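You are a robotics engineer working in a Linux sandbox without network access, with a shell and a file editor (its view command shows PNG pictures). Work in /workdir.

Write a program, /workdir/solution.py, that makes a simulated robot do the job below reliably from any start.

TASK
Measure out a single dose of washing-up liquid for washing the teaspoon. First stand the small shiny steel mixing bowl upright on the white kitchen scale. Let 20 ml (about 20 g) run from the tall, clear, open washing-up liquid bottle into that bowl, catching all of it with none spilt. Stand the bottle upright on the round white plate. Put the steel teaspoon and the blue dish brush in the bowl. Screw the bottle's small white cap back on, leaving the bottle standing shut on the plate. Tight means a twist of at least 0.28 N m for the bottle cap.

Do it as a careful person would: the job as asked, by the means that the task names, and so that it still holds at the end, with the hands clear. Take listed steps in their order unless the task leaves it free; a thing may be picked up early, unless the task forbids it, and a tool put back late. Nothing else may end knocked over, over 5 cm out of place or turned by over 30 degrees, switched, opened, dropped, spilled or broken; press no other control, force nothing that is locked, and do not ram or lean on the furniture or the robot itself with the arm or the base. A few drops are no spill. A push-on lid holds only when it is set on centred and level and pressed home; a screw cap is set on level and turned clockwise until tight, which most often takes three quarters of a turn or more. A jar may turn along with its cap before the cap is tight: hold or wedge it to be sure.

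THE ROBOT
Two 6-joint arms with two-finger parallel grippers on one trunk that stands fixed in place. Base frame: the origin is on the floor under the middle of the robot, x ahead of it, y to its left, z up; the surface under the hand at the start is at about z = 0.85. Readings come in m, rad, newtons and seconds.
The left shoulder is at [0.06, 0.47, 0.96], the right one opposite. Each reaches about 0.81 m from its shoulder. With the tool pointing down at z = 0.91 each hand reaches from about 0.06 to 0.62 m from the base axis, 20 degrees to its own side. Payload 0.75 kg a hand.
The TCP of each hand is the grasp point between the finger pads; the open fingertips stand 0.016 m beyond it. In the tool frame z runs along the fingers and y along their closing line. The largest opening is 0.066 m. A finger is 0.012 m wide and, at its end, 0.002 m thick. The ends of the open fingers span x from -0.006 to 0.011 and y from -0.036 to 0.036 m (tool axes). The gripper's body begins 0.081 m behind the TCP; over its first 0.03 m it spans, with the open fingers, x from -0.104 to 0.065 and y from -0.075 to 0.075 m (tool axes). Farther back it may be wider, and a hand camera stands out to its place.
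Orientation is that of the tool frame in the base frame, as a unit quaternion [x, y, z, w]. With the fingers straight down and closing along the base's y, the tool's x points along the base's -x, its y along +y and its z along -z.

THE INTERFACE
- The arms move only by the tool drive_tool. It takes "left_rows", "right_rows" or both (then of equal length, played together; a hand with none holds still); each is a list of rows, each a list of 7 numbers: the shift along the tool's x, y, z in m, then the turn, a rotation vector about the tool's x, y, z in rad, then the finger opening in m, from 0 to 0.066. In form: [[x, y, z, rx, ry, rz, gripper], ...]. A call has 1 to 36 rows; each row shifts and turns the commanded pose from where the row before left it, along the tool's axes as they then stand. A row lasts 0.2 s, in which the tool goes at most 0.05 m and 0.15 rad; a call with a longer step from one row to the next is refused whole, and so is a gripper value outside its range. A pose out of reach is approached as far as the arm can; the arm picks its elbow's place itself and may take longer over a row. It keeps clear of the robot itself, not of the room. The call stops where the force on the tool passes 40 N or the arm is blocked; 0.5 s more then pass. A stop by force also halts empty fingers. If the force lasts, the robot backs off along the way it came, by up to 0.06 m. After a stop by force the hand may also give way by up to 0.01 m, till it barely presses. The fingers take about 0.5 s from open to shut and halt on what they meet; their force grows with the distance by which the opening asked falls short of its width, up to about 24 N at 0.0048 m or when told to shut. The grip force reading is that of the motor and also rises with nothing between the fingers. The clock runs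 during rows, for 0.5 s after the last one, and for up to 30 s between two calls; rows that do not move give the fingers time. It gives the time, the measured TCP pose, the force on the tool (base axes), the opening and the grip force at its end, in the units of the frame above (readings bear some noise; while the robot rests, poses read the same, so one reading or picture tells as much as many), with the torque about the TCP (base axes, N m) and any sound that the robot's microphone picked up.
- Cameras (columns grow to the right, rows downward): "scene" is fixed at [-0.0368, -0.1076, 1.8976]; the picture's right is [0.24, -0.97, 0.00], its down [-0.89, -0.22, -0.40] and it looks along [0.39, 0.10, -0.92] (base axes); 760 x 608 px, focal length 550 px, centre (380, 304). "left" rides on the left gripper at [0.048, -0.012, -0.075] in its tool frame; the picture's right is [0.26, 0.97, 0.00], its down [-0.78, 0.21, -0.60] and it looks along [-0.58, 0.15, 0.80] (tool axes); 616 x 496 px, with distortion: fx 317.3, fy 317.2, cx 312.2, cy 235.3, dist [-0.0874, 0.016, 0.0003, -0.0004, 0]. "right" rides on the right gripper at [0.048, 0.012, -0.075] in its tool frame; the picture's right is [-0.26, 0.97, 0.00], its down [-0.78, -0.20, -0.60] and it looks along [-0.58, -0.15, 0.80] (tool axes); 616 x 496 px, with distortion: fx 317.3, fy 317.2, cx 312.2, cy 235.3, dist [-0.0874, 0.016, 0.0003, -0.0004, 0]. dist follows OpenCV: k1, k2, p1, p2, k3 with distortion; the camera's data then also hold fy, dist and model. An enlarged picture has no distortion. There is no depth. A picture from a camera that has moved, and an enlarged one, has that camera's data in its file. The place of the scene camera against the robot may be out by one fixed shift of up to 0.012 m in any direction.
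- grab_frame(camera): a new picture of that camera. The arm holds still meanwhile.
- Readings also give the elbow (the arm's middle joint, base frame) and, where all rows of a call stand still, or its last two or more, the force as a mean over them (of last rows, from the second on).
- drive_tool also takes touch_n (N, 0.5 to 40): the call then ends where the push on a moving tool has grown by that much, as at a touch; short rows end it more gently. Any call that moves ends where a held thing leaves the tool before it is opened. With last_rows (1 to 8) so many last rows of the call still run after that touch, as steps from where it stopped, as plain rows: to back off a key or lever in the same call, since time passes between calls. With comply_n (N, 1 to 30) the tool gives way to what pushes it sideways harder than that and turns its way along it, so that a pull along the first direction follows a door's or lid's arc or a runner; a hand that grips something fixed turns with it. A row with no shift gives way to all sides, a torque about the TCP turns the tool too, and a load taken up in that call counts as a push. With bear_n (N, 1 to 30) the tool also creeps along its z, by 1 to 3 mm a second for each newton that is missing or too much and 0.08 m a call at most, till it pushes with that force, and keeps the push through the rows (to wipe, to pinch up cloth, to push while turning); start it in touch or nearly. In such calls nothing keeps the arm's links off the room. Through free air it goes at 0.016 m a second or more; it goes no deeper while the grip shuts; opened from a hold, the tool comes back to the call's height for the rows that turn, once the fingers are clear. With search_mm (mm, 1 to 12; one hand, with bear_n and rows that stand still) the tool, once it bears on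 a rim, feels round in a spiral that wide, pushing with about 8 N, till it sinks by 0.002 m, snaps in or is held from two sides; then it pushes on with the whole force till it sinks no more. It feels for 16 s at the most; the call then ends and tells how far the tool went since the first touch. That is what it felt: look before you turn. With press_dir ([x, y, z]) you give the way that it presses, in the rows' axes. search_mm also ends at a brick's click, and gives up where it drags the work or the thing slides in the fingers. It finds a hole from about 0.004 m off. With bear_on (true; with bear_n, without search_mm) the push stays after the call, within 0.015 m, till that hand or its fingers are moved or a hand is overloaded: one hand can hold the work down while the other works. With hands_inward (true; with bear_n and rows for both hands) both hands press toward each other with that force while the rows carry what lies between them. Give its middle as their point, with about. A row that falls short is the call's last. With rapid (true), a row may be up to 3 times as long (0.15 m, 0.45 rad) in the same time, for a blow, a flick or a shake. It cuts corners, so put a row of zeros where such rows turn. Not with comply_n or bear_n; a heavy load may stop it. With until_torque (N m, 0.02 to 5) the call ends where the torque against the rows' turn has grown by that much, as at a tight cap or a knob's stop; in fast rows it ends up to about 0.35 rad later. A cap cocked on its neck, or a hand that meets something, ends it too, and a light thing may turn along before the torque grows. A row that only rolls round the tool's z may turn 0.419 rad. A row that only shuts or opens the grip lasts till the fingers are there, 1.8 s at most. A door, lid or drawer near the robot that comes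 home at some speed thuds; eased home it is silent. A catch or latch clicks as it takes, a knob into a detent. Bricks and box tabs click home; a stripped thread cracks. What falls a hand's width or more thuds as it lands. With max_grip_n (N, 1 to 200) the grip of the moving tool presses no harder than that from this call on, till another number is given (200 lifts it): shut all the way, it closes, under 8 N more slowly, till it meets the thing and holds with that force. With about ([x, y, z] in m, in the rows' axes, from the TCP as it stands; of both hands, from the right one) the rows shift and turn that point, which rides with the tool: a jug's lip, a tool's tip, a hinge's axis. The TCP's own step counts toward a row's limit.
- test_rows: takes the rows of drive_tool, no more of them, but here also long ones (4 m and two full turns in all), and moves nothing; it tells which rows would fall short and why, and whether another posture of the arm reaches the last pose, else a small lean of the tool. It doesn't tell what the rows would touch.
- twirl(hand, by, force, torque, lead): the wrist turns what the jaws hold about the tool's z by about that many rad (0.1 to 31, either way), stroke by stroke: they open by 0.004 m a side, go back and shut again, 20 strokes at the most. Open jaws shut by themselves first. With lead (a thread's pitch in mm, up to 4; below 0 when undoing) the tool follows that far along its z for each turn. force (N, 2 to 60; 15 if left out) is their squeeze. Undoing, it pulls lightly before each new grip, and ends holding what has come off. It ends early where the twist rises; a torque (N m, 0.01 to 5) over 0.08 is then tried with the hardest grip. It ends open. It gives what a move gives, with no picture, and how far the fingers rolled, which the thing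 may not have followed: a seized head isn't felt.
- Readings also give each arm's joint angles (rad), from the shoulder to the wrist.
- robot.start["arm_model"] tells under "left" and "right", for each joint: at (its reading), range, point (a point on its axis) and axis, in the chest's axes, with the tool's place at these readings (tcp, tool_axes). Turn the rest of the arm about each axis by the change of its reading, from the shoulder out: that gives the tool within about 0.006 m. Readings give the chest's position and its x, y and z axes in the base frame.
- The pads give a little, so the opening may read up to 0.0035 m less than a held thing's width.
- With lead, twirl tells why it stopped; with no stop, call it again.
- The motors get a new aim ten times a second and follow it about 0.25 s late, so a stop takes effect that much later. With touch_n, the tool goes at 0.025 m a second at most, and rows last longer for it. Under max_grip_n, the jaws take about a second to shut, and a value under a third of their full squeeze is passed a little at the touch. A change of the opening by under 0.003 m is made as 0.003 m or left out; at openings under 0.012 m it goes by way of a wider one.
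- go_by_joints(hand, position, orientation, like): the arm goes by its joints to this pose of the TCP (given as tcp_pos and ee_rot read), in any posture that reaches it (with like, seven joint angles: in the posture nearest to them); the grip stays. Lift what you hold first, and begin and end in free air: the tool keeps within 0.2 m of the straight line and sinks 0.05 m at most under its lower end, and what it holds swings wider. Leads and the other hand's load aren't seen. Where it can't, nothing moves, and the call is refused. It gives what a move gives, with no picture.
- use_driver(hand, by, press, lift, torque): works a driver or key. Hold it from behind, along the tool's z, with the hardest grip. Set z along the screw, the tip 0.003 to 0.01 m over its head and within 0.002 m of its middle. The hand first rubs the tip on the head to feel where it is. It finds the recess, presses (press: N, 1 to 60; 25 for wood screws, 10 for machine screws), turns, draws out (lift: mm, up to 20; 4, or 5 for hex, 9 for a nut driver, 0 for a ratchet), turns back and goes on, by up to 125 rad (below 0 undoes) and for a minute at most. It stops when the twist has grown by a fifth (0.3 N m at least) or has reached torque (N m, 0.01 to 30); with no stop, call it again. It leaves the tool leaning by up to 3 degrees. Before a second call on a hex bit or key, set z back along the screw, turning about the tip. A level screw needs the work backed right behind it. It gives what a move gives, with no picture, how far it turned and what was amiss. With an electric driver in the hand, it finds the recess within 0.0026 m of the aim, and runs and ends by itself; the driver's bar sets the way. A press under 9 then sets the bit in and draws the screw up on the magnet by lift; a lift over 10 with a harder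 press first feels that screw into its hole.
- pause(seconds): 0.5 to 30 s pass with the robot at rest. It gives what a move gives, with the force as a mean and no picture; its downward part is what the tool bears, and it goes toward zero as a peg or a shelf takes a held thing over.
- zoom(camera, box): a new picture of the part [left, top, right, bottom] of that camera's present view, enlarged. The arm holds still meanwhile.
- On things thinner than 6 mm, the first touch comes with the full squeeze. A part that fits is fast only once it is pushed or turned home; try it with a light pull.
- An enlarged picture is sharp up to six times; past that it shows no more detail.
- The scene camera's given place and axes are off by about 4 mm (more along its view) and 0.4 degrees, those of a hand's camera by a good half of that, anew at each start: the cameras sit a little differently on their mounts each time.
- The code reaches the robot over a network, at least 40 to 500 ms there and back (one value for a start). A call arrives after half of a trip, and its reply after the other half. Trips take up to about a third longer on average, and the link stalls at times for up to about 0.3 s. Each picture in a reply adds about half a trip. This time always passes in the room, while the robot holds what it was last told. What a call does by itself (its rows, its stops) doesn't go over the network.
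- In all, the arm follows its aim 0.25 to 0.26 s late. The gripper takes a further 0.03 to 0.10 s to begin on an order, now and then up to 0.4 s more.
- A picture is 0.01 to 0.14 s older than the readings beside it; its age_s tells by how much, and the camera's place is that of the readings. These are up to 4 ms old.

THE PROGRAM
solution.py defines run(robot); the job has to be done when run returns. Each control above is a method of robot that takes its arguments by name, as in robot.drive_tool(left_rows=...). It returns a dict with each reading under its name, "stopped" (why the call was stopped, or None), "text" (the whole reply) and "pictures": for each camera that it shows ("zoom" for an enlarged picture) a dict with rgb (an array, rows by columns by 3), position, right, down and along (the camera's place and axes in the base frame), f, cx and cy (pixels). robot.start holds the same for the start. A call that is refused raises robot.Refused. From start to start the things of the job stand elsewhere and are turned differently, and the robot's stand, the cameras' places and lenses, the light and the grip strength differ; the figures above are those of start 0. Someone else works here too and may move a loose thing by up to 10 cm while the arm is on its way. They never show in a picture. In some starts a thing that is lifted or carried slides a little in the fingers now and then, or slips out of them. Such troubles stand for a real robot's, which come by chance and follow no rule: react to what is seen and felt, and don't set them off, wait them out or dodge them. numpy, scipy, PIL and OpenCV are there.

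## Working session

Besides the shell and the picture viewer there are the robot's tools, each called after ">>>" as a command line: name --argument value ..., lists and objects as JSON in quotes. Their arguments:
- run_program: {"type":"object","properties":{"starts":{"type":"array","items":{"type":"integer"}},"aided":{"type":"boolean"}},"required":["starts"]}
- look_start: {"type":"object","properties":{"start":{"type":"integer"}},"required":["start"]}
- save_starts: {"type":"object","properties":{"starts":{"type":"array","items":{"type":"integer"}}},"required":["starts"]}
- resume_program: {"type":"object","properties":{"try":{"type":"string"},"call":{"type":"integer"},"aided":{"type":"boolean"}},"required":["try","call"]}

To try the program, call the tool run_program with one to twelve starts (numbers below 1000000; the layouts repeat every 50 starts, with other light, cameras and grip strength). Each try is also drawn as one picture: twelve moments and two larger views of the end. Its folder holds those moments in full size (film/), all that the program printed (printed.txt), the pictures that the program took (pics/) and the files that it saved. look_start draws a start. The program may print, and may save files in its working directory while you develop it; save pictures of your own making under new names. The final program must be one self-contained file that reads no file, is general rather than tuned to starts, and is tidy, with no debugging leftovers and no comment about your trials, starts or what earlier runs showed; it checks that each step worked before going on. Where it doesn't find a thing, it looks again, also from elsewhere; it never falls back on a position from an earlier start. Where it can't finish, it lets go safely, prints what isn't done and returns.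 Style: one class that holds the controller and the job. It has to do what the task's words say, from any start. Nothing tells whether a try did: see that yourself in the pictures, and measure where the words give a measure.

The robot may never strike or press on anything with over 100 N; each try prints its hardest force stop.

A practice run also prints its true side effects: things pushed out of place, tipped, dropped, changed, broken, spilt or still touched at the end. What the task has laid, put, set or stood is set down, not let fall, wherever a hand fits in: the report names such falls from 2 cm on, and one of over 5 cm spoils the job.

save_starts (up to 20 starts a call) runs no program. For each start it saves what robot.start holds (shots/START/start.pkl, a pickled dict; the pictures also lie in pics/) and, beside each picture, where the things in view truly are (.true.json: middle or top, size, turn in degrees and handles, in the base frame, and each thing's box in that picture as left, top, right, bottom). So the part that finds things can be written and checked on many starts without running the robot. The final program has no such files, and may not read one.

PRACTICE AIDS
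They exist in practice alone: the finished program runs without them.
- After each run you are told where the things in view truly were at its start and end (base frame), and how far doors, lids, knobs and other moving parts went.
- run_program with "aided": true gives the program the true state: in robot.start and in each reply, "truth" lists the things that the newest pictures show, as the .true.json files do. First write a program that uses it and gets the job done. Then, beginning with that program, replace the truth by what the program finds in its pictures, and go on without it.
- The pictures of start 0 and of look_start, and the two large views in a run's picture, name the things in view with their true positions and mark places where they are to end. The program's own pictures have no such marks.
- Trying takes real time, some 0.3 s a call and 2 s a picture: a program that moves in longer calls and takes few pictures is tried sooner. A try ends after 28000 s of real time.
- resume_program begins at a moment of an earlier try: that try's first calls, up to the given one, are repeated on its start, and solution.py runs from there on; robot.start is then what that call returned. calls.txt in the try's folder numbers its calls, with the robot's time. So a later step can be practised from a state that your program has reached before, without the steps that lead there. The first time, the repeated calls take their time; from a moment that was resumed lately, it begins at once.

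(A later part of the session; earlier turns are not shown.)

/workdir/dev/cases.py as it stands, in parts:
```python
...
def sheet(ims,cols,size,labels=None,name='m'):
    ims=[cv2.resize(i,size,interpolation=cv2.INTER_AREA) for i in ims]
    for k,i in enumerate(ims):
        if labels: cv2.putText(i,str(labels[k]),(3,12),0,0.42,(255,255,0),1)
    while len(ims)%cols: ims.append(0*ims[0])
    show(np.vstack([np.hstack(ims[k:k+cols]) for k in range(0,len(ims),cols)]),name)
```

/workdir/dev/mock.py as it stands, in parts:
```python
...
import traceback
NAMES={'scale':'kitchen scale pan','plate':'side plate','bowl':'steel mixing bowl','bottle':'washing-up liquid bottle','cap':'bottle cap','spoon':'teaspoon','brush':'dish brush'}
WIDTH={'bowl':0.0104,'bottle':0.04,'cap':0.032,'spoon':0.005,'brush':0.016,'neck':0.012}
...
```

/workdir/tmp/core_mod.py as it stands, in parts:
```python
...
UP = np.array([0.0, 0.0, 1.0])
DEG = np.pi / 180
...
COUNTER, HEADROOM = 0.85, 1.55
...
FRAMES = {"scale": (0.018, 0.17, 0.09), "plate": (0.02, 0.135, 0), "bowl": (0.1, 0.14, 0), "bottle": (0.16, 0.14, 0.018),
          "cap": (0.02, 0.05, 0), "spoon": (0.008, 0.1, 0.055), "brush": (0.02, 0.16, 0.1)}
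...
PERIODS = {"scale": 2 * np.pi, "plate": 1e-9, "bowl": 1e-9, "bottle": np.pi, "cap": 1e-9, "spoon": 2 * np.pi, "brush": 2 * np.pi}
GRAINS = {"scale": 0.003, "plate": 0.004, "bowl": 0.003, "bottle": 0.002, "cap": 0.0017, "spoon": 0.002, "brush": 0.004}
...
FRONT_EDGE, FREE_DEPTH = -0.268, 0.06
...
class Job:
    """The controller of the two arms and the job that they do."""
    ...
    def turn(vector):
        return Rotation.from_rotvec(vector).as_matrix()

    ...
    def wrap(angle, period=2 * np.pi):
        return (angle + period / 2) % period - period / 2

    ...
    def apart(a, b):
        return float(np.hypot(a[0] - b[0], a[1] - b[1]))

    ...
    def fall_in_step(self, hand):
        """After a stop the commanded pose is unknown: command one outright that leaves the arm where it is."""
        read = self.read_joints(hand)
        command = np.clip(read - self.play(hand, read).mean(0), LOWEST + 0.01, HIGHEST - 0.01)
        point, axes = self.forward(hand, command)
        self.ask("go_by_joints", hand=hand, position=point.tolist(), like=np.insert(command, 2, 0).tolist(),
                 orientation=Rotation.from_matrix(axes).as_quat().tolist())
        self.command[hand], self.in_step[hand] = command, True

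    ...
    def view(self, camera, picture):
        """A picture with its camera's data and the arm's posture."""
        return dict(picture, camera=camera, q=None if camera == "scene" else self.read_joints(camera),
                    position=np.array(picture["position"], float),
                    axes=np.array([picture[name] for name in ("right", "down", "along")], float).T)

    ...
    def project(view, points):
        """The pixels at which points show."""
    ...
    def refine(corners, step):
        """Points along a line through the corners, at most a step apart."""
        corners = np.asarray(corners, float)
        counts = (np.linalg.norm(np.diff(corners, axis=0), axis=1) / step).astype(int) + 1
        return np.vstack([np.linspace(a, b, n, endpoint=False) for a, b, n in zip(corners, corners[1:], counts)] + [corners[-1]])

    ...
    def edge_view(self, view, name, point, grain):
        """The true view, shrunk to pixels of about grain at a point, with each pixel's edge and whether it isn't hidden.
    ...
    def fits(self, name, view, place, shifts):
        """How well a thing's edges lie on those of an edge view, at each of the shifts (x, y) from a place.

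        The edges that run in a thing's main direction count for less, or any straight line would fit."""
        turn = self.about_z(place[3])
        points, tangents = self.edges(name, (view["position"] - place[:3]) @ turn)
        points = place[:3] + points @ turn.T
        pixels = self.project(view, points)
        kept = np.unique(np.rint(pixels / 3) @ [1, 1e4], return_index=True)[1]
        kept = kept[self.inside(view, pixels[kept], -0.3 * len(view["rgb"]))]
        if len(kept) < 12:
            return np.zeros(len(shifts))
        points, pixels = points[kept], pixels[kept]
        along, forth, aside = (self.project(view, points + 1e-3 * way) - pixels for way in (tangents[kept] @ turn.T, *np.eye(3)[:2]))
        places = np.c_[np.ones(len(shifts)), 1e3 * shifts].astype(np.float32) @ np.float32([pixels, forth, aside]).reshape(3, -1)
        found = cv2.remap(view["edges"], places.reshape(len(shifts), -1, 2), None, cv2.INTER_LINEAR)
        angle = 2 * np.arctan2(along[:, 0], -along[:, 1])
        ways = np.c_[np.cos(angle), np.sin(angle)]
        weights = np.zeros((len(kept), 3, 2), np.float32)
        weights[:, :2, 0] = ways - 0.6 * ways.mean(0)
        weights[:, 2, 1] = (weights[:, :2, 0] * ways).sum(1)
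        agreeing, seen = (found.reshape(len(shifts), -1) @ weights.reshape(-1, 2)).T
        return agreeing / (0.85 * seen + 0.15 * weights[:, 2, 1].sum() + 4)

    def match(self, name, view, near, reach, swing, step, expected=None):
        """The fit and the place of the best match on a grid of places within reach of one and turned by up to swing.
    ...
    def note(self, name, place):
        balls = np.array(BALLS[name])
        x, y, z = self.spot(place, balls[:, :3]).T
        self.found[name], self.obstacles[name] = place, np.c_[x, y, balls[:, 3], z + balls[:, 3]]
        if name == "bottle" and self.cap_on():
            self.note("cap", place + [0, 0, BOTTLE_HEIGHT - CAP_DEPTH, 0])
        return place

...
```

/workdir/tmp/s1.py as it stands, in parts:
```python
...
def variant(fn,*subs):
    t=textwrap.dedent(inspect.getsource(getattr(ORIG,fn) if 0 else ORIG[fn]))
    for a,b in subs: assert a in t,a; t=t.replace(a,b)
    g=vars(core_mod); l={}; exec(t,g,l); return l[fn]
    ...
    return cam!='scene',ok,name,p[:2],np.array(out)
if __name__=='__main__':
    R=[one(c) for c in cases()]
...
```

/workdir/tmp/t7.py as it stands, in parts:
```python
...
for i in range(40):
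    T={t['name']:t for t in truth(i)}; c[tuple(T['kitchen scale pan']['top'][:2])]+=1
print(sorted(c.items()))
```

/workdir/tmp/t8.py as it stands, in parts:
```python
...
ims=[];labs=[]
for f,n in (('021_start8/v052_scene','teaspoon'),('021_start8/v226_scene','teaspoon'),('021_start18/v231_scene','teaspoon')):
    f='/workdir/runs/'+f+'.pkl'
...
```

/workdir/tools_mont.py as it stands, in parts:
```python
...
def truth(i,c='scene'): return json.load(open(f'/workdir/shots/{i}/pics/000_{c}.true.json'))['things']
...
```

```bash
cd /workdir; cat > tmp/s2.py <<'E'
from tmp.s1 import *
import itertools
def mixed(share):
    return variant('fits',('''    agreeing, seen = (found.reshape(len(shifts), -1) @ weights.reshape(-1, 2)).T
    return agreeing / (0.85 * seen + 0.15 * weights[:, 2, 1].sum() + 4)''','''    x=points@turn[:,0]; front=(x>np.median(x))[:,None,None]
    sums=found.reshape(len(shifts), -1) @ np.concatenate([weights*front,weights*~front],2).reshape(-1,4)
    agreeing,seen=sums[:,::2],sums[:,1::2]; total=weights[:,2,1].sum()
    whole=agreeing.sum(1)/(0.85*seen.sum(1)+0.15*total+4)
    k=%f*total+2
    return ((agreeing+k*whole[:,None])/(seen+k)).min(1).clip(None,whole)'''%share))
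V={'base':ORIG['fits'],'k.5':mixed(0.5),'k.15':mixed(0.15)}
NAMES={'scale':'kitchen scale pan','plate':'side plate','bowl':'steel mixing bowl','bottle':'washing-up liquid bottle','cap':'bottle cap','spoon':'teaspoon','brush':'dish brush'}
def rank(i,name,fits,step,grain):
    s=job(i); Job.fits=fits; T={t['name']:t for t in truth(i)}
    if NAMES[name] not in T: return -1,0
    t=T[NAMES[name]]; c=np.array(t.get('centre') or t['top']); view=s.cameras['scene']
    edges=s.edge_view(view,name,np.array([0.48,view['position'][1],COUNTER+FRAMES[name][0]]),grain)
    tiles=itertools.product(np.arange(0.28,0.7,0.13),np.arange(-0.69,0.5,0.13))
    L=sorted([s.match(name,edges,np.array([x,y,COUNTER,0]),0.065,np.pi,step) for x,y in tiles],key=lambda m:-m[0])
    ok=[s.apart(p,c)<0.025 and abs(s.wrap(p[3]-t['yaw']*DEG,PERIODS[name]))<0.25 for f,p in L]
    if not any(ok): return 99,-1
    k=ok.index(True); return k,L[k][0]-L[ok.index(False)][0]
C=[('base',.003,.002),('k.5',.003,.002),('k.15',.003,.002),('k.15',.002,.002)]
def go(i): return [rank(i,'spoon',V[k],st,g) for k,st,g in C]
if __name__=='__main__':
    from multiprocessing import Pool
    L=list(range(0,40,2))+[58,51,53,55,57,59,61,63]
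    with Pool(2) as p: R=np.array(p.map(go,L))
    for k,c in enumerate(C): print(c,'ranks>0',[(i,int(r)) for i,r in zip(L,R[:,k,0]) if r],'margins',np.sort(R[:,k,1])[:8].round(2),np.median(R[:,k,1]).round(2))
E
time ./py tmp/s2.py
```

```text
Still running in the background as job /tmp/bash_jobs.1000/64bee856f8d9 (pid 7293).
```

```bash
cat /tmp/bash_jobs.1000/64bee856f8d9/std*
```

```text
real	11m4.327s
user	19m53.509s
sys	0m20.073s
('base', 0.003, 0.002) ranks>0 [(24, 99), (36, 11), (58, 14)] margins [-1.   -0.08 -0.06  0.    0.    0.    0.    0.02] 0.08
('k.5', 0.003, 0.002) ranks>0 [(6, 1), (8, 1), (24, 99), (36, 10), (58, 22), (53, 3)] margins [-1.   -0.1  -0.08 -0.04 -0.03 -0.03  0.    0.01] 0.08
('k.15', 0.003, 0.002) ranks>0 [(6, 1), (8, 1), (24, 99), (36, 10), (58, 26), (53, 7)] margins [-1.   -0.12 -0.07 -0.07 -0.04 -0.03  0.    0.01] 0.07
('k.15', 0.002, 0.002) ranks>0 [(8, 1), (24, 18), (26, 1), (36, 8), (58, 15), (53, 7)] margins [-0.13 -0.11 -0.05 -0.05 -0.02 -0.    0.02  0.05] 0.09
```

```bash
cd /workdir; cat > tmp/s3.py <<'E'
from tmp.s2 import *
def blanked(lines,gain,dw=0.6):
    core_mod.BL=lines
    L=[Job.refine(np.c_[np.array(l),[0.005]*len(l)],0.001) for l in lines]
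    P_=np.vstack([(l[1:]+l[:-1])/2 for l in L]); T_=np.vstack([np.diff(l,axis=0) for l in L]); T_/=np.linalg.norm(T_,axis=1)[:,None]
    f=variant('fits',('''    points = place[:3] + points @ turn.T
''','''    n=len(points); points=np.vstack([points,self.BP]); tangents=np.vstack([tangents,self.BT])
    points = place[:3] + points @ turn.T
'''),('''    weights[:, :2, 0] = ways - 0.6 * ways.mean(0)
    weights[:, 2, 1] = (weights[:, :2, 0] * ways).sum(1)
''','''    real=kept<n
    weights[:, :2, 0] = np.where(real[:,None],ways - %f * ways[real].mean(0),-%f*ways)
    weights[:, 2, 1] = (weights[:, :2, 0] * ways).sum(1)*real
'''%(dw,gain)))
    def g(s,*a): s.BP,s.BT=P_,T_; return f(s,*a)
    return g
EXT=[[[-0.078,0],[-0.115,0]],[[0.078,0],[0.115,0]]]; FL=[[[-0.07,y],[0.012,y]] for y in(-0.013,0.013)]
V={'base':ORIG['fits'],'ext':blanked(EXT,1.0),'ext+fl':blanked(EXT+FL,0.6),'ext+fl dw.3':blanked(EXT+FL,0.8,0.3)}
def rank(i,name,fits,step,grain):
    s=job(i); Job.fits=fits; T={t['name']:t for t in truth(i)}
    if NAMES[name] not in T: return -1,0
    t=T[NAMES[name]]; c=np.array(t.get('centre') or t['top']); view=s.cameras['scene']
    edges=s.edge_view(view,name,np.array([0.48,view['position'][1],COUNTER+FRAMES[name][0]]),grain)
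    tiles=itertools.product(np.arange(0.28,0.7,0.13),np.arange(-0.3,0.3,0.13))
    L=sorted([s.match(name,edges,np.array([x,y,COUNTER,0]),0.065,np.pi,step) for x,y in tiles],key=lambda m:-m[0])
    ok=[s.apart(p,c)<0.025 and abs(s.wrap(p[3]-t['yaw']*DEG,PERIODS[name]))<0.25 for f,p in L]
    if not any(ok): return 99,-1
    k=ok.index(True); return k,L[k][0]-L[ok.index(False)][0]
C=[(k,.003,.002) for k in V]
def go(i): return [rank(i,'spoon',V[k],st,g) for k,st,g in C]
if __name__=='__main__':
    from multiprocessing import Pool
    L=[6,8,24,26,36,58,53,0,2,4,10,12]
    with Pool(2) as p: R=np.array(p.map(go,L))
    for k,c in enumerate(C): print(c,'ranks',R[:,k,0].astype(int),'margins',R[:,k,1].round(2))
    ims=[]
    for i in L:
        s=job(i); t=[t for t in truth(i) if t['name']=='teaspoon'][0]; v=s.cameras['scene']; px=s.project(v,np.array(t['centre'])).astype(int)
        ims.append(cv2.resize(v['rgb'][px[1]-55:px[1]+55,px[0]-55:px[0]+55],None,fx=2,fy=2,interpolation=cv2.INTER_CUBIC))
    sheet(ims,6,(220,220),L)
E
time ./py tmp/s3.py
```

```text
('base', 0.003, 0.002) ranks [ 0  0 99  0  5  4  0  0  0  0  0  0] margins [ 0.09  0.   -1.    0.05 -0.08 -0.02  0.04  0.02  0.07  0.13  0.11  0.14]
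('ext', 0.003, 0.002) ranks [1 0 9 0 4 3 2 0 0 0 0 0] margins [-0.    0.05 -0.04  0.   -0.03 -0.04 -0.02  0.    0.05  0.17  0.02  0.07]
('ext+fl', 0.003, 0.002) ranks [ 0  2 17  0  3 11  1  1  0  0  0  1] margins [ 0.09 -0.13 -0.21  0.04 -0.1  -0.19 -0.02 -0.06  0.08  0.1   0.08 -0.01]
('ext+fl dw.3', 0.003, 0.002) ranks [ 0  2 18  0  6 14  0  1  0  0  0  0] margins [ 0.06 -0.16 -0.19  0.04 -0.07 -0.13  0.05 -0.02  0.06  0.18  0.11  0.06]
real	1m36.625s
user	3m8.446s
sys	0m0.742s
```

View /workdir/tmp/m.png

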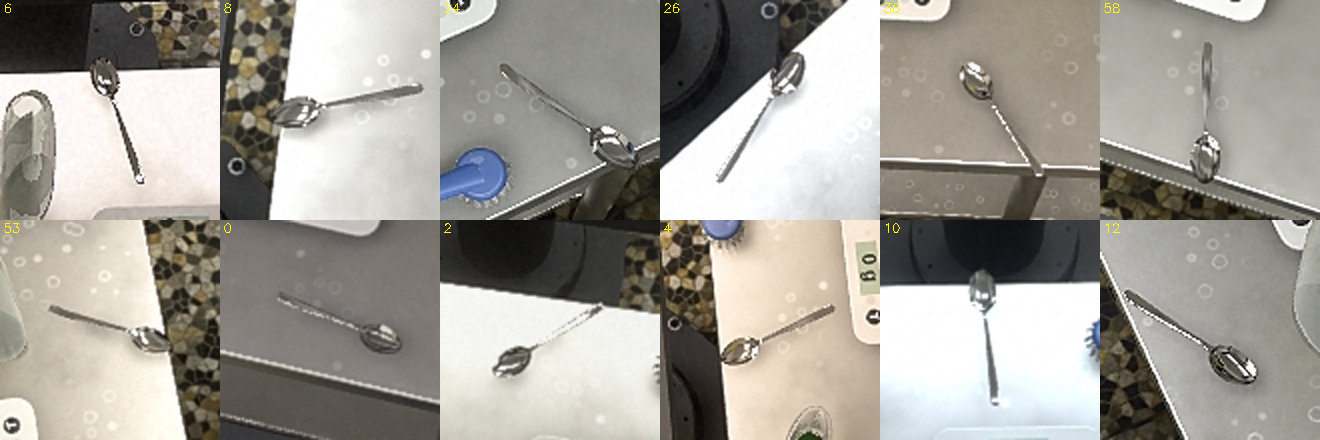

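```bash
cd /workdir; cat > tmp/s4.py <<'E'
from tmp.s2 import *
def setup(i):
    s=job(i); T={t['name']:t for t in truth(i)}; W={}
    for n,m in NAMES.items():
        if m in T: t=T[m]; W[n]=np.r_[(t.get('centre') or t['top'])[:2],COUNTER,0 if n in('scale','plate','bowl','cap') else t['yaw']*DEG]
    return s,W
def go(i):
    s,W=setup(i); view=s.cameras['scene']; out=[]
    for n in('scale','bowl','plate','bottle','brush'):
        if n in W:
            ev=s.edge_view(view,n,W[n][:3]+FRAMES[n][0]*UP,GRAINS[n]); s.note(n,s.match(n,ev,W[n],0.02,0.05,GRAINS[n])[1])
    H=s.hiding; s.hiding=lambda *a: np.vstack([H(*a),np.r_[s.found['bowl'][:3]+0.08*UP,0.09]])
    front=s.found['scale'][0]+FRONT_EDGE; name='spoon'
    if name not in W: return [(-1,0)]*2
    for step in(.003,.0022):
        edges=s.edge_view(view,name,np.array([0.48,view['position'][1],COUNTER+FRAMES[name][0]]),0.002)
        tiles=itertools.product(front+0.083+0.126*np.arange(3),np.arange(-0.69,0.5,0.126))
        L=sorted([s.match(name,edges,np.array([x,y,COUNTER,0]),0.063,np.pi,step) for x,y in tiles],key=lambda m:-m[0])
        ok=[s.apart(p,W[name])<0.025 and abs(s.wrap(p[3]-W[name][3]))<0.25 for f,p in L]
        if not any(ok): out.append((99,-1)); continue
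        k=ok.index(True); out.append((k,L[k][0]-L[ok.index(False)][0]))
        if k: print(i,step,[(round(float(f),2),(p[:2]-[front,0]).round(2).tolist(),round(p[3],1)) for f,p in L[:k+1]][:4],flush=True)
    return out
if __name__=='__main__':
    from multiprocessing import Pool
    L=[6,8,24,26,36,58,53,0,2,4,10,12,1,3,5,7,9,11,13,15,17,19,74,86]
    with Pool(2) as p: R=np.array(p.map(go,L))
    for k in(0,1): print('ranks',R[:,k,0].astype(int),'margins',R[:,k,1].round(2))
    print(np.sort([setup(i)[1].get('spoon',[9])[0]-setup(i)[1]['scale'][0]-FRONT_EDGE for i in range(40)])[:5])
E
time ./py tmp/s4.py
```

```text
6 0.003 [(0.49, [0.07, 0.47], np.float64(1.7)), (0.47, [0.05, 0.08], np.float64(-2.9))]
8 0.003 [(0.49, [0.35, 0.11], np.float64(-1.7)), (0.46, [0.15, 0.12], np.float64(-1.5)), (0.45, [0.29, 0.21], np.float64(-0.2)), (0.44, [0.05, 0.06], np.float64(-2.8))]
36 0.003 [(0.49, [0.3, -0.02], np.float64(0.1)), (0.46, [0.21, 0.14], np.float64(-3.0)), (0.46, [0.31, 0.48], np.float64(1.8)), (0.44, [0.21, -0.01], np.float64(3.0))]
36 0.0022 [(0.5, [0.3, -0.02], np.float64(0.2)), (0.49, [0.21, 0.14], np.float64(-3.0)), (0.48, [0.31, 0.48], np.float64(1.9)), (0.46, [0.3, 0.13], np.float64(-0.1))]
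58 0.003 [(0.5, [0.3, 0.21], np.float64(-0.2)), (0.45, [0.23, -0.62], np.float64(-1.4)), (0.43, [0.14, -0.59], np.float64(1.3)), (0.43, [0.3, 0.05], np.float64(0.2))]
24 0.003 [(0.52, [0.29, -0.02], np.float64(0.1)), (0.5, [0.36, 0.08], np.float64(1.7)), (0.44, [0.16, 0.04], np.float64(-1.5)), (0.43, [0.21, 0.14], np.float64(-3.0))]
58 0.0022 [(0.47, [0.3, 0.05], np.float64(0.2)), (0.47, [0.15, 0.11], np.float64(-1.5)), (0.47, [0.23, -0.62], np.float64(-1.4)), (0.46, [0.21, 0.21], np.float64(-2.9))]
24 0.0022 [(0.5, [0.29, -0.02], np.float64(0.1)), (0.48, [0.36, 0.07], np.float64(1.7)), (0.44, [0.21, 0.14], np.float64(-2.9)), (0.44, [0.16, 0.04], np.float64(-1.6))]
0 0.0022 [(0.5, [0.3, 0.2], np.float64(-0.1)), (0.49, [0.05, 0.04], np.float64(-1.8))]
7 0.003 [(0.46, [0.21, 0.2], np.float64(-3.0)), (0.45, [0.3, 0.05], np.float64(0.2)), (0.44, [0.3, 0.2], np.float64(-0.1)), (0.44, [0.04, 0.09], np.float64(0.6))]
7 0.0022 [(0.49, [0.35, 0.15], np.float64(1.6)), (0.47, [0.05, 0.09], np.float64(0.6))]
15 0.003 [(0.49, [0.3, -0.0], np.float64(0.1)), (0.47, [0.16, 0.05], np.float64(-1.6)), (0.45, [0.21, -0.0], np.float64(3.0)), (0.44, [0.3, 0.15], np.float64(-0.1))]
19 0.0022 [(0.5, [0.29, 0.15], np.float64(-0.1)), (0.46, [0.21, -0.0], np.float64(2.9)), (0.46, [0.16, 0.09], np.float64(1.6)), (0.45, [0.05, 0.04], np.float64(-0.0))]
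15 0.0022 [(0.45, [0.21, -0.0], np.float64(3.1)), (0.45, [0.1, -0.09], np.float64(-0.4))]
17 0.0022 [(0.5, [0.3, 0.44], np.float64(1.9)), (0.49, [0.36, -0.18], np.float64(-1.7)), (0.48, [0.3, -0.06], np.float64(0.2)), (0.47, [0.07, -0.03], np.float64(-2.1))]
86 0.003 [(0.47, [0.37, -0.44], np.float64(-1.7)), (0.46, [0.21, 0.15], np.float64(-2.9)), (0.46, [0.29, 0.15], np.float64(-0.2)), (0.46, [0.35, 0.05], np.float64(-1.7))]
86 0.0022 [(0.47, [0.29, 0.15], np.float64(-0.2)), (0.46, [0.37, -0.44], np.float64(-1.7)), (0.45, [0.36, 0.05], np.float64(-1.8)), (0.44, [0.3, -0.01], np.float64(0.2))]
ranks [ 1  3 11  0  9 11  0  0  0  0  0  0  0  0  0  3  0  0  0  6  0  0  0  9] margins [-0.02 -0.04 -0.16  0.05 -0.09 -0.1   0.01  0.04  0.03  0.12  0.04  0.06  0.02  0.08  0.03 -0.03  0.01  0.03  0.14 -0.07  0.01  0.    0.08 -0.07]
ranks [ 0  0  7  0  8 12  0  1  0  0  0  0  0  0  0  1  0  0  0  1  3  3  0  6] margins [ 0.    0.   -0.11  0.06 -0.08 -0.08  0.02 -0.01  0.01  0.12  0.05  0.07  0.02  0.08  0.03 -0.02  0.02  0.    0.14 -0.   -0.04 -0.04  0.14 -0.06]
[0.009 0.014 0.017 0.019 0.022]
real	2m56.872s
user	5m35.811s
sys	0m2.743s
```

```bash
cd /workdir && ls && wc -l src/*.py && cat mk.sh && cat src/a_head.py
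```

```text
__pycache__
dev
mk.sh
mo.py
pics
py
runs
shots
solution.py
src
start0
tmp
tools_mont.py
  137 src/a_head.py
  388 src/b_motion.py
  257 src/c_camera.py
  114 src/d_edges.py
  139 src/d_finding.py
   88 src/e_handling.py
  479 src/f_job.py
    4 src/z_run.py
 1606 total
#!/bin/bash
cd /workdir; cat src/[a-y]_*.py > tmp/core.py
if [ -n "$1" ]; then cat tmp/core.py dev/hooks.py dev/$1.py > solution.py; else cat tmp/core.py src/z_run.py > solution.py; fi
python3 -m py_compile solution.py && wc -l solution.py
"""Dose 20 g of washing-up liquid into the bowl on the scale, add spoon and brush, and cap the bottle on the plate."""
import contextlib
import itertools

import cv2
import numpy as np
from scipy.optimize import least_squares
from scipy.sparse.csgraph import dijkstra
from scipy.spatial.transform import Rotation

UP = np.array([0.0, 0.0, 1.0])
DEG = np.pi / 180
HANDS = ("left", "right")

# The arms: shoulders, link lengths, joint directions and joint ranges.
SHOULDER = {"left": np.array([0.06, 0.47, 0.96]), "right": np.array([0.06, -0.47, 0.96])}
SIDE = {"left": 1, "right": -1}
SIGN = {"left": np.array([-1.0, 1, 1, -1, 1, -1]), "right": np.ones(6)}
UPPER_ARM, UPPER_BEND, FOREARM, HAND = np.hypot(0.3, 0.06), np.arctan2(0.06, 0.3), 0.3, 0.2
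LOWEST = np.array([-3.054, -1.815, 0.035, -3.054, -1.832, -3.054])
HIGHEST = np.array([3.054, 1.221, 3.106, 3.054, 2.199, 3.054])
OPEN = 0.066
HOUSING = [[0, -0.055, -0.092, 0.024], [0, 0.055, -0.092, 0.024], [0, 0, -0.11, 0.04], [0, 0, -0.16, 0.04],
           [0.045, 0, -0.095, 0.03], [-0.07, 0, -0.105, 0.036]]

# Heights and sizes of the things, in m.
COUNTER, HEADROOM = 0.85, 1.55
PAN_HEIGHT, DISPLAY = 0.018, np.array([-0.104, 0.0, 0.018])
PLATE_RADIUS, PLATE_HEIGHT, PLATE_FLOOR = 0.0995, 0.02, 0.006
BOWL_RADIUS, BOWL_HEIGHT = 0.103, 0.10
BOWL_INSIDE = np.array([[0.0, 0.044, 0.066, 0.082, 0.092, 0.098, 0.105], [0.002, 0.003, 0.016, 0.036, 0.06, 0.1, 0.1]])
BOTTLE_HEIGHT = 0.293
CAP_RADIUS, CAP_HEIGHT, CAP_DEPTH = 0.0165, 0.044, 0.017
DOSE, TIGHT = 20, 0.28

# Balls (x, y, z, radius) that fill each thing, in its own frame: on what it stands, x along its length.
BALLS = {
    "scale": [[x, y, -0.042, 0.06] for x in (-0.07, 0.034) for y in (-0.028, 0.028)],
    "plate": [[0, 0, -0.08, 0.1]],
    "bowl": [[across * np.cos(a), across * np.sin(a), z, radius] for across, z, radius, count in
             ((0.1, 0.096, 0.004, 36), (0.088, 0.05, 0.008, 18), (0.062, 0.016, 0.008, 12))
             for a in np.arange(count) * 2 * np.pi / count],
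    "bottle": [[x, 0, z, 0.023] for x in (-0.02, 0.02) for z in np.arange(0.023, 0.23, 0.033)]
              + [[0, 0, 0.245, 0.025], [0, 0, 0.278, 0.015]],
    "cap": [[0, 0, 0.017, 0.017], [0, 0, 0.033, 0.011]],
    "spoon": [[x, 0, 0.0105 + 0.1 * x, 0.004] for x in np.arange(-0.067, 0.03, 0.012)]
             + [[0.045, -0.006, 0.008, 0.008], [0.045, 0.006, 0.008, 0.008], [0.064, 0, 0.008, 0.005]],
    "brush": [[x, 0, 0.021 + 0.11 * x, 0.01] for x in np.arange(-0.115, 0.08, 0.0125)]
              + [[0.1 + x, y, z, 0.008] for x, y in ((0.017, 0), (0, 0.017), (0, -0.017), (-0.017, 0)) for z in (0.008, 0.031)],
}

# For each thing: the height of its middle, how far around it a picture has to reach, how far its edges move as it turns.
FRAMES = {"scale": (0.018, 0.17, 0.09), "plate": (0.02, 0.135, 0), "bowl": (0.1, 0.14, 0), "bottle": (0.16, 0.14, 0.018),
          "cap": (0.02, 0.05, 0), "spoon": (0.008, 0.1, 0.055), "brush": (0.02, 0.16, 0.1)}
# The turn after which it looks the same, the grain at which it is searched for, and the fit that makes it certain.
PERIODS = {"scale": 2 * np.pi, "plate": 1e-9, "bowl": 1e-9, "bottle": np.pi, "cap": 1e-9, "spoon": 2 * np.pi, "brush": 2 * np.pi}
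GRAINS = {"scale": 0.003, "plate": 0.004, "bowl": 0.003, "bottle": 0.002, "cap": 0.0017, "spoon": 0.002, "brush": 0.004}
CERTAIN = {"scale": 0.5, "plate": 0.42, "bowl": 0.32, "bottle": 0.38, "cap": 0.48, "spoon": 0.43, "brush": 0.4}
# The finger gaps between which it is held.
GAPS = {"bowl": (0.0015, 0.016), "bottle": (0.032, 0.047), "neck": (0.007, 0.032), "cap": (0.026, 0.036),
        "spoon": (0.001, 0.014), "brush": (0.008, 0.028)}

# What the cameras look for. BODIES are stacks of ovals (height, half length, half width), of which the silhouette shows.
# RINGS (x, y, z, radius) and OUTLINES (x, half width, z) are sharp edges.
BODIES = {
    "bottle": [[0, 0.001, 0.001], [0, 0.0404, 0.0205], [0.008, 0.0422, 0.0216], [0.06, 0.0428, 0.0225], [0.12, 0.0415, 0.022],
               [0.16, 0.0403, 0.0213], [0.195, 0.0385, 0.0202], [0.23, 0.034, 0.0185], [0.255, 0.0259, 0.017],
               [0.2756, 0.0142, 0.0142], [0.292, 0.0132, 0.0132]],
    "cap": [[0, 0.001, 0.001], [0, 0.0165, 0.0165], [0.023, 0.016, 0.016]],
}
RINGS = {"scale": [[-0.104, -0.055, 0.02, 0.009]], "plate": [[0, 0, 0.019, 0.0992]],
         "bowl": [[0, 0, 0.099, 0.103], [0, 0, 0.099, 0.098]], "bottle": [[0, 0, 0.292, 0.0118]],
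         "mouth": [[0, 0, 0, 0.0124], [0, 0, -0.019, 0.0124]], "cap": [[0, 0, 0.0227, 0.0163], [0, 0, 0.0414, 0.0105]],
         "brush": [[0.104, 0, 0.032, 0.0205]]}
OUTLINES = {
    "scale": [[[-0.128, 0, 0.017], [-0.128, 0.065, 0.017], [-0.122, 0.079, 0.017], [-0.108, 0.085, 0.017], [0.072, 0.085, 0.017],
               [0.086, 0.079, 0.017], [0.092, 0.065, 0.017], [0.092, 0, 0.017]],
              [[-0.116, 0, 0.018], [-0.116, 0.03, 0.018], [-0.092, 0.03, 0.018], [-0.092, 0, 0.018]]],
    "spoon": [[[-0.0705, 0, 0.002], [-0.0685, 0.0034, 0.002], [-0.065, 0.0041, 0.0023], [-0.03, 0.0032, 0.0065], [0, 0.002, 0.011],
               [0.015, 0.002, 0.013], [0.022, 0.0027, 0.011], [0.026, 0.0065, 0.01], [0.032, 0.0117, 0.0095], [0.04, 0.0142, 0.009],
               [0.047, 0.0144, 0.009], [0.056, 0.0126, 0.009], [0.064, 0.0084, 0.01], [0.068, 0.004, 0.01], [0.069, 0, 0.01]]],
    "brush": [[[-0.123, 0, 0.007], [-0.121, 0.0057, 0.007], [-0.114, 0.0105, 0.006], [-0.06, 0.0122, 0.009], [-0.03, 0.0112, 0.0145],
               [0, 0.009, 0.02], [0.035, 0.0074, 0.028], [0.07, 0.0087, 0.032], [0.086, 0.01, 0.032]]],
}

# The back and the right end of the counter are taken up: posts (x, y, radius, height), seen from the scale.
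TAKEN = ([(0.265, y, 0.1, 0.095) for y in np.arange(-0.6, 0.7, 0.1)] + [(0.45, y, 0.13, 0.35) for y in np.arange(-0.9, 0.8, 0.15)]
         + [(0.06, -0.7, 0.07, 0.1), (0.06, -0.82, 0.07, 0.1), (0.26, -0.75, 0.12, 0.28), (0.3, 0.52, 0.15, 0.18)])
FRONT_EDGE, FREE_DEPTH = -0.268, 0.06

# The digits 0 to 9 of the scale's display: how much ink lies in each of 8 by 5 cells.
DIGITS = np.array([list(map(int, digit)) for digit in (
    "1797167276940589404994049850586828517961", "1692087920329200292002920019201394388877",
    "2798277287310670039302950295007833498877", "1798277286210660178101585110498727828972",
    "0059001990055911819154191967984449300191", "5889476210752208999443068000498627738971",
    "0698258264841109799397068850495827717971", "7789944367001930057001930049100670007600",
    "2798277176850663878158376940498606838982", "1797177286940588506949879011485628528971")]) / 9

# The map of the counter: one cell a millimetre, rows toward the robot, columns to its right.
MAP_CORNER, MAP_SHAPE, CELL = np.array([0.80, 0.70]), (560, 1400), 0.001

# How far the cameras and the joints' zeros may be out: scene camera (turn, shift), then for
# each hand its six joints and its camera's mount (turn, shift).
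SPREAD = np.r_[[0.007] * 3, [0.008] * 3,
               np.tile([0.007, 0.007, 0.008, 0.035, 0.035, 0.035] + [0.003] * 3 + [0.002] * 3, 2)]

# The outlines of the open fingertips in the left hand's picture (the right one's is its mirror
# image) when the camera sits as given, and their middles in the tool frame.
TIP_OUTLINES = np.array([[[122.1, 147.1], [211.3, 139.0], [209.0, 170.1], [167.6, 248.7]],
                         [[420.0, 301.9], [403.5, 215.8], [416.4, 190.4], [484.1, 228.1]]])
TIP_MIDDLES = np.array([[0.005, -0.036, 0.003], [0.005, 0.036, 0.003]])


class Job:
    """The controller of the two arms and the job that they do."""

    def __init__(self, robot):
        self.robot = robot
        self.reading = dict(robot.start)
        self.cameras = {name: self.view(name, picture) for name, picture in robot.start["pictures"].items()}
        self.errors = np.zeros(len(SPREAD))
        self.sightings = []
        self.tips = {}
        self.marks = None
        self.shapes = {}
        self.command = {hand: self.read_joints(hand) for hand in HANDS}
        self.in_step = {hand: True for hand in HANDS}
        self.trim = {hand: np.zeros((2, 6)) for hand in HANDS}
        self.grip = {hand: OPEN for hand in HANDS}
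        self.load = {hand: np.zeros((0, 4)) for hand in HANDS}
        self.obstacles = {"shoulders": [(x, y, 0.08, z + 0.03) for x, y, z in SHOULDER.values()]}
        self.found = {}
        self.held = {}
        self.taken_at = {}
        self.empty_weight = self.weight = self.plate_home = None
        self.cap_tight = False
```

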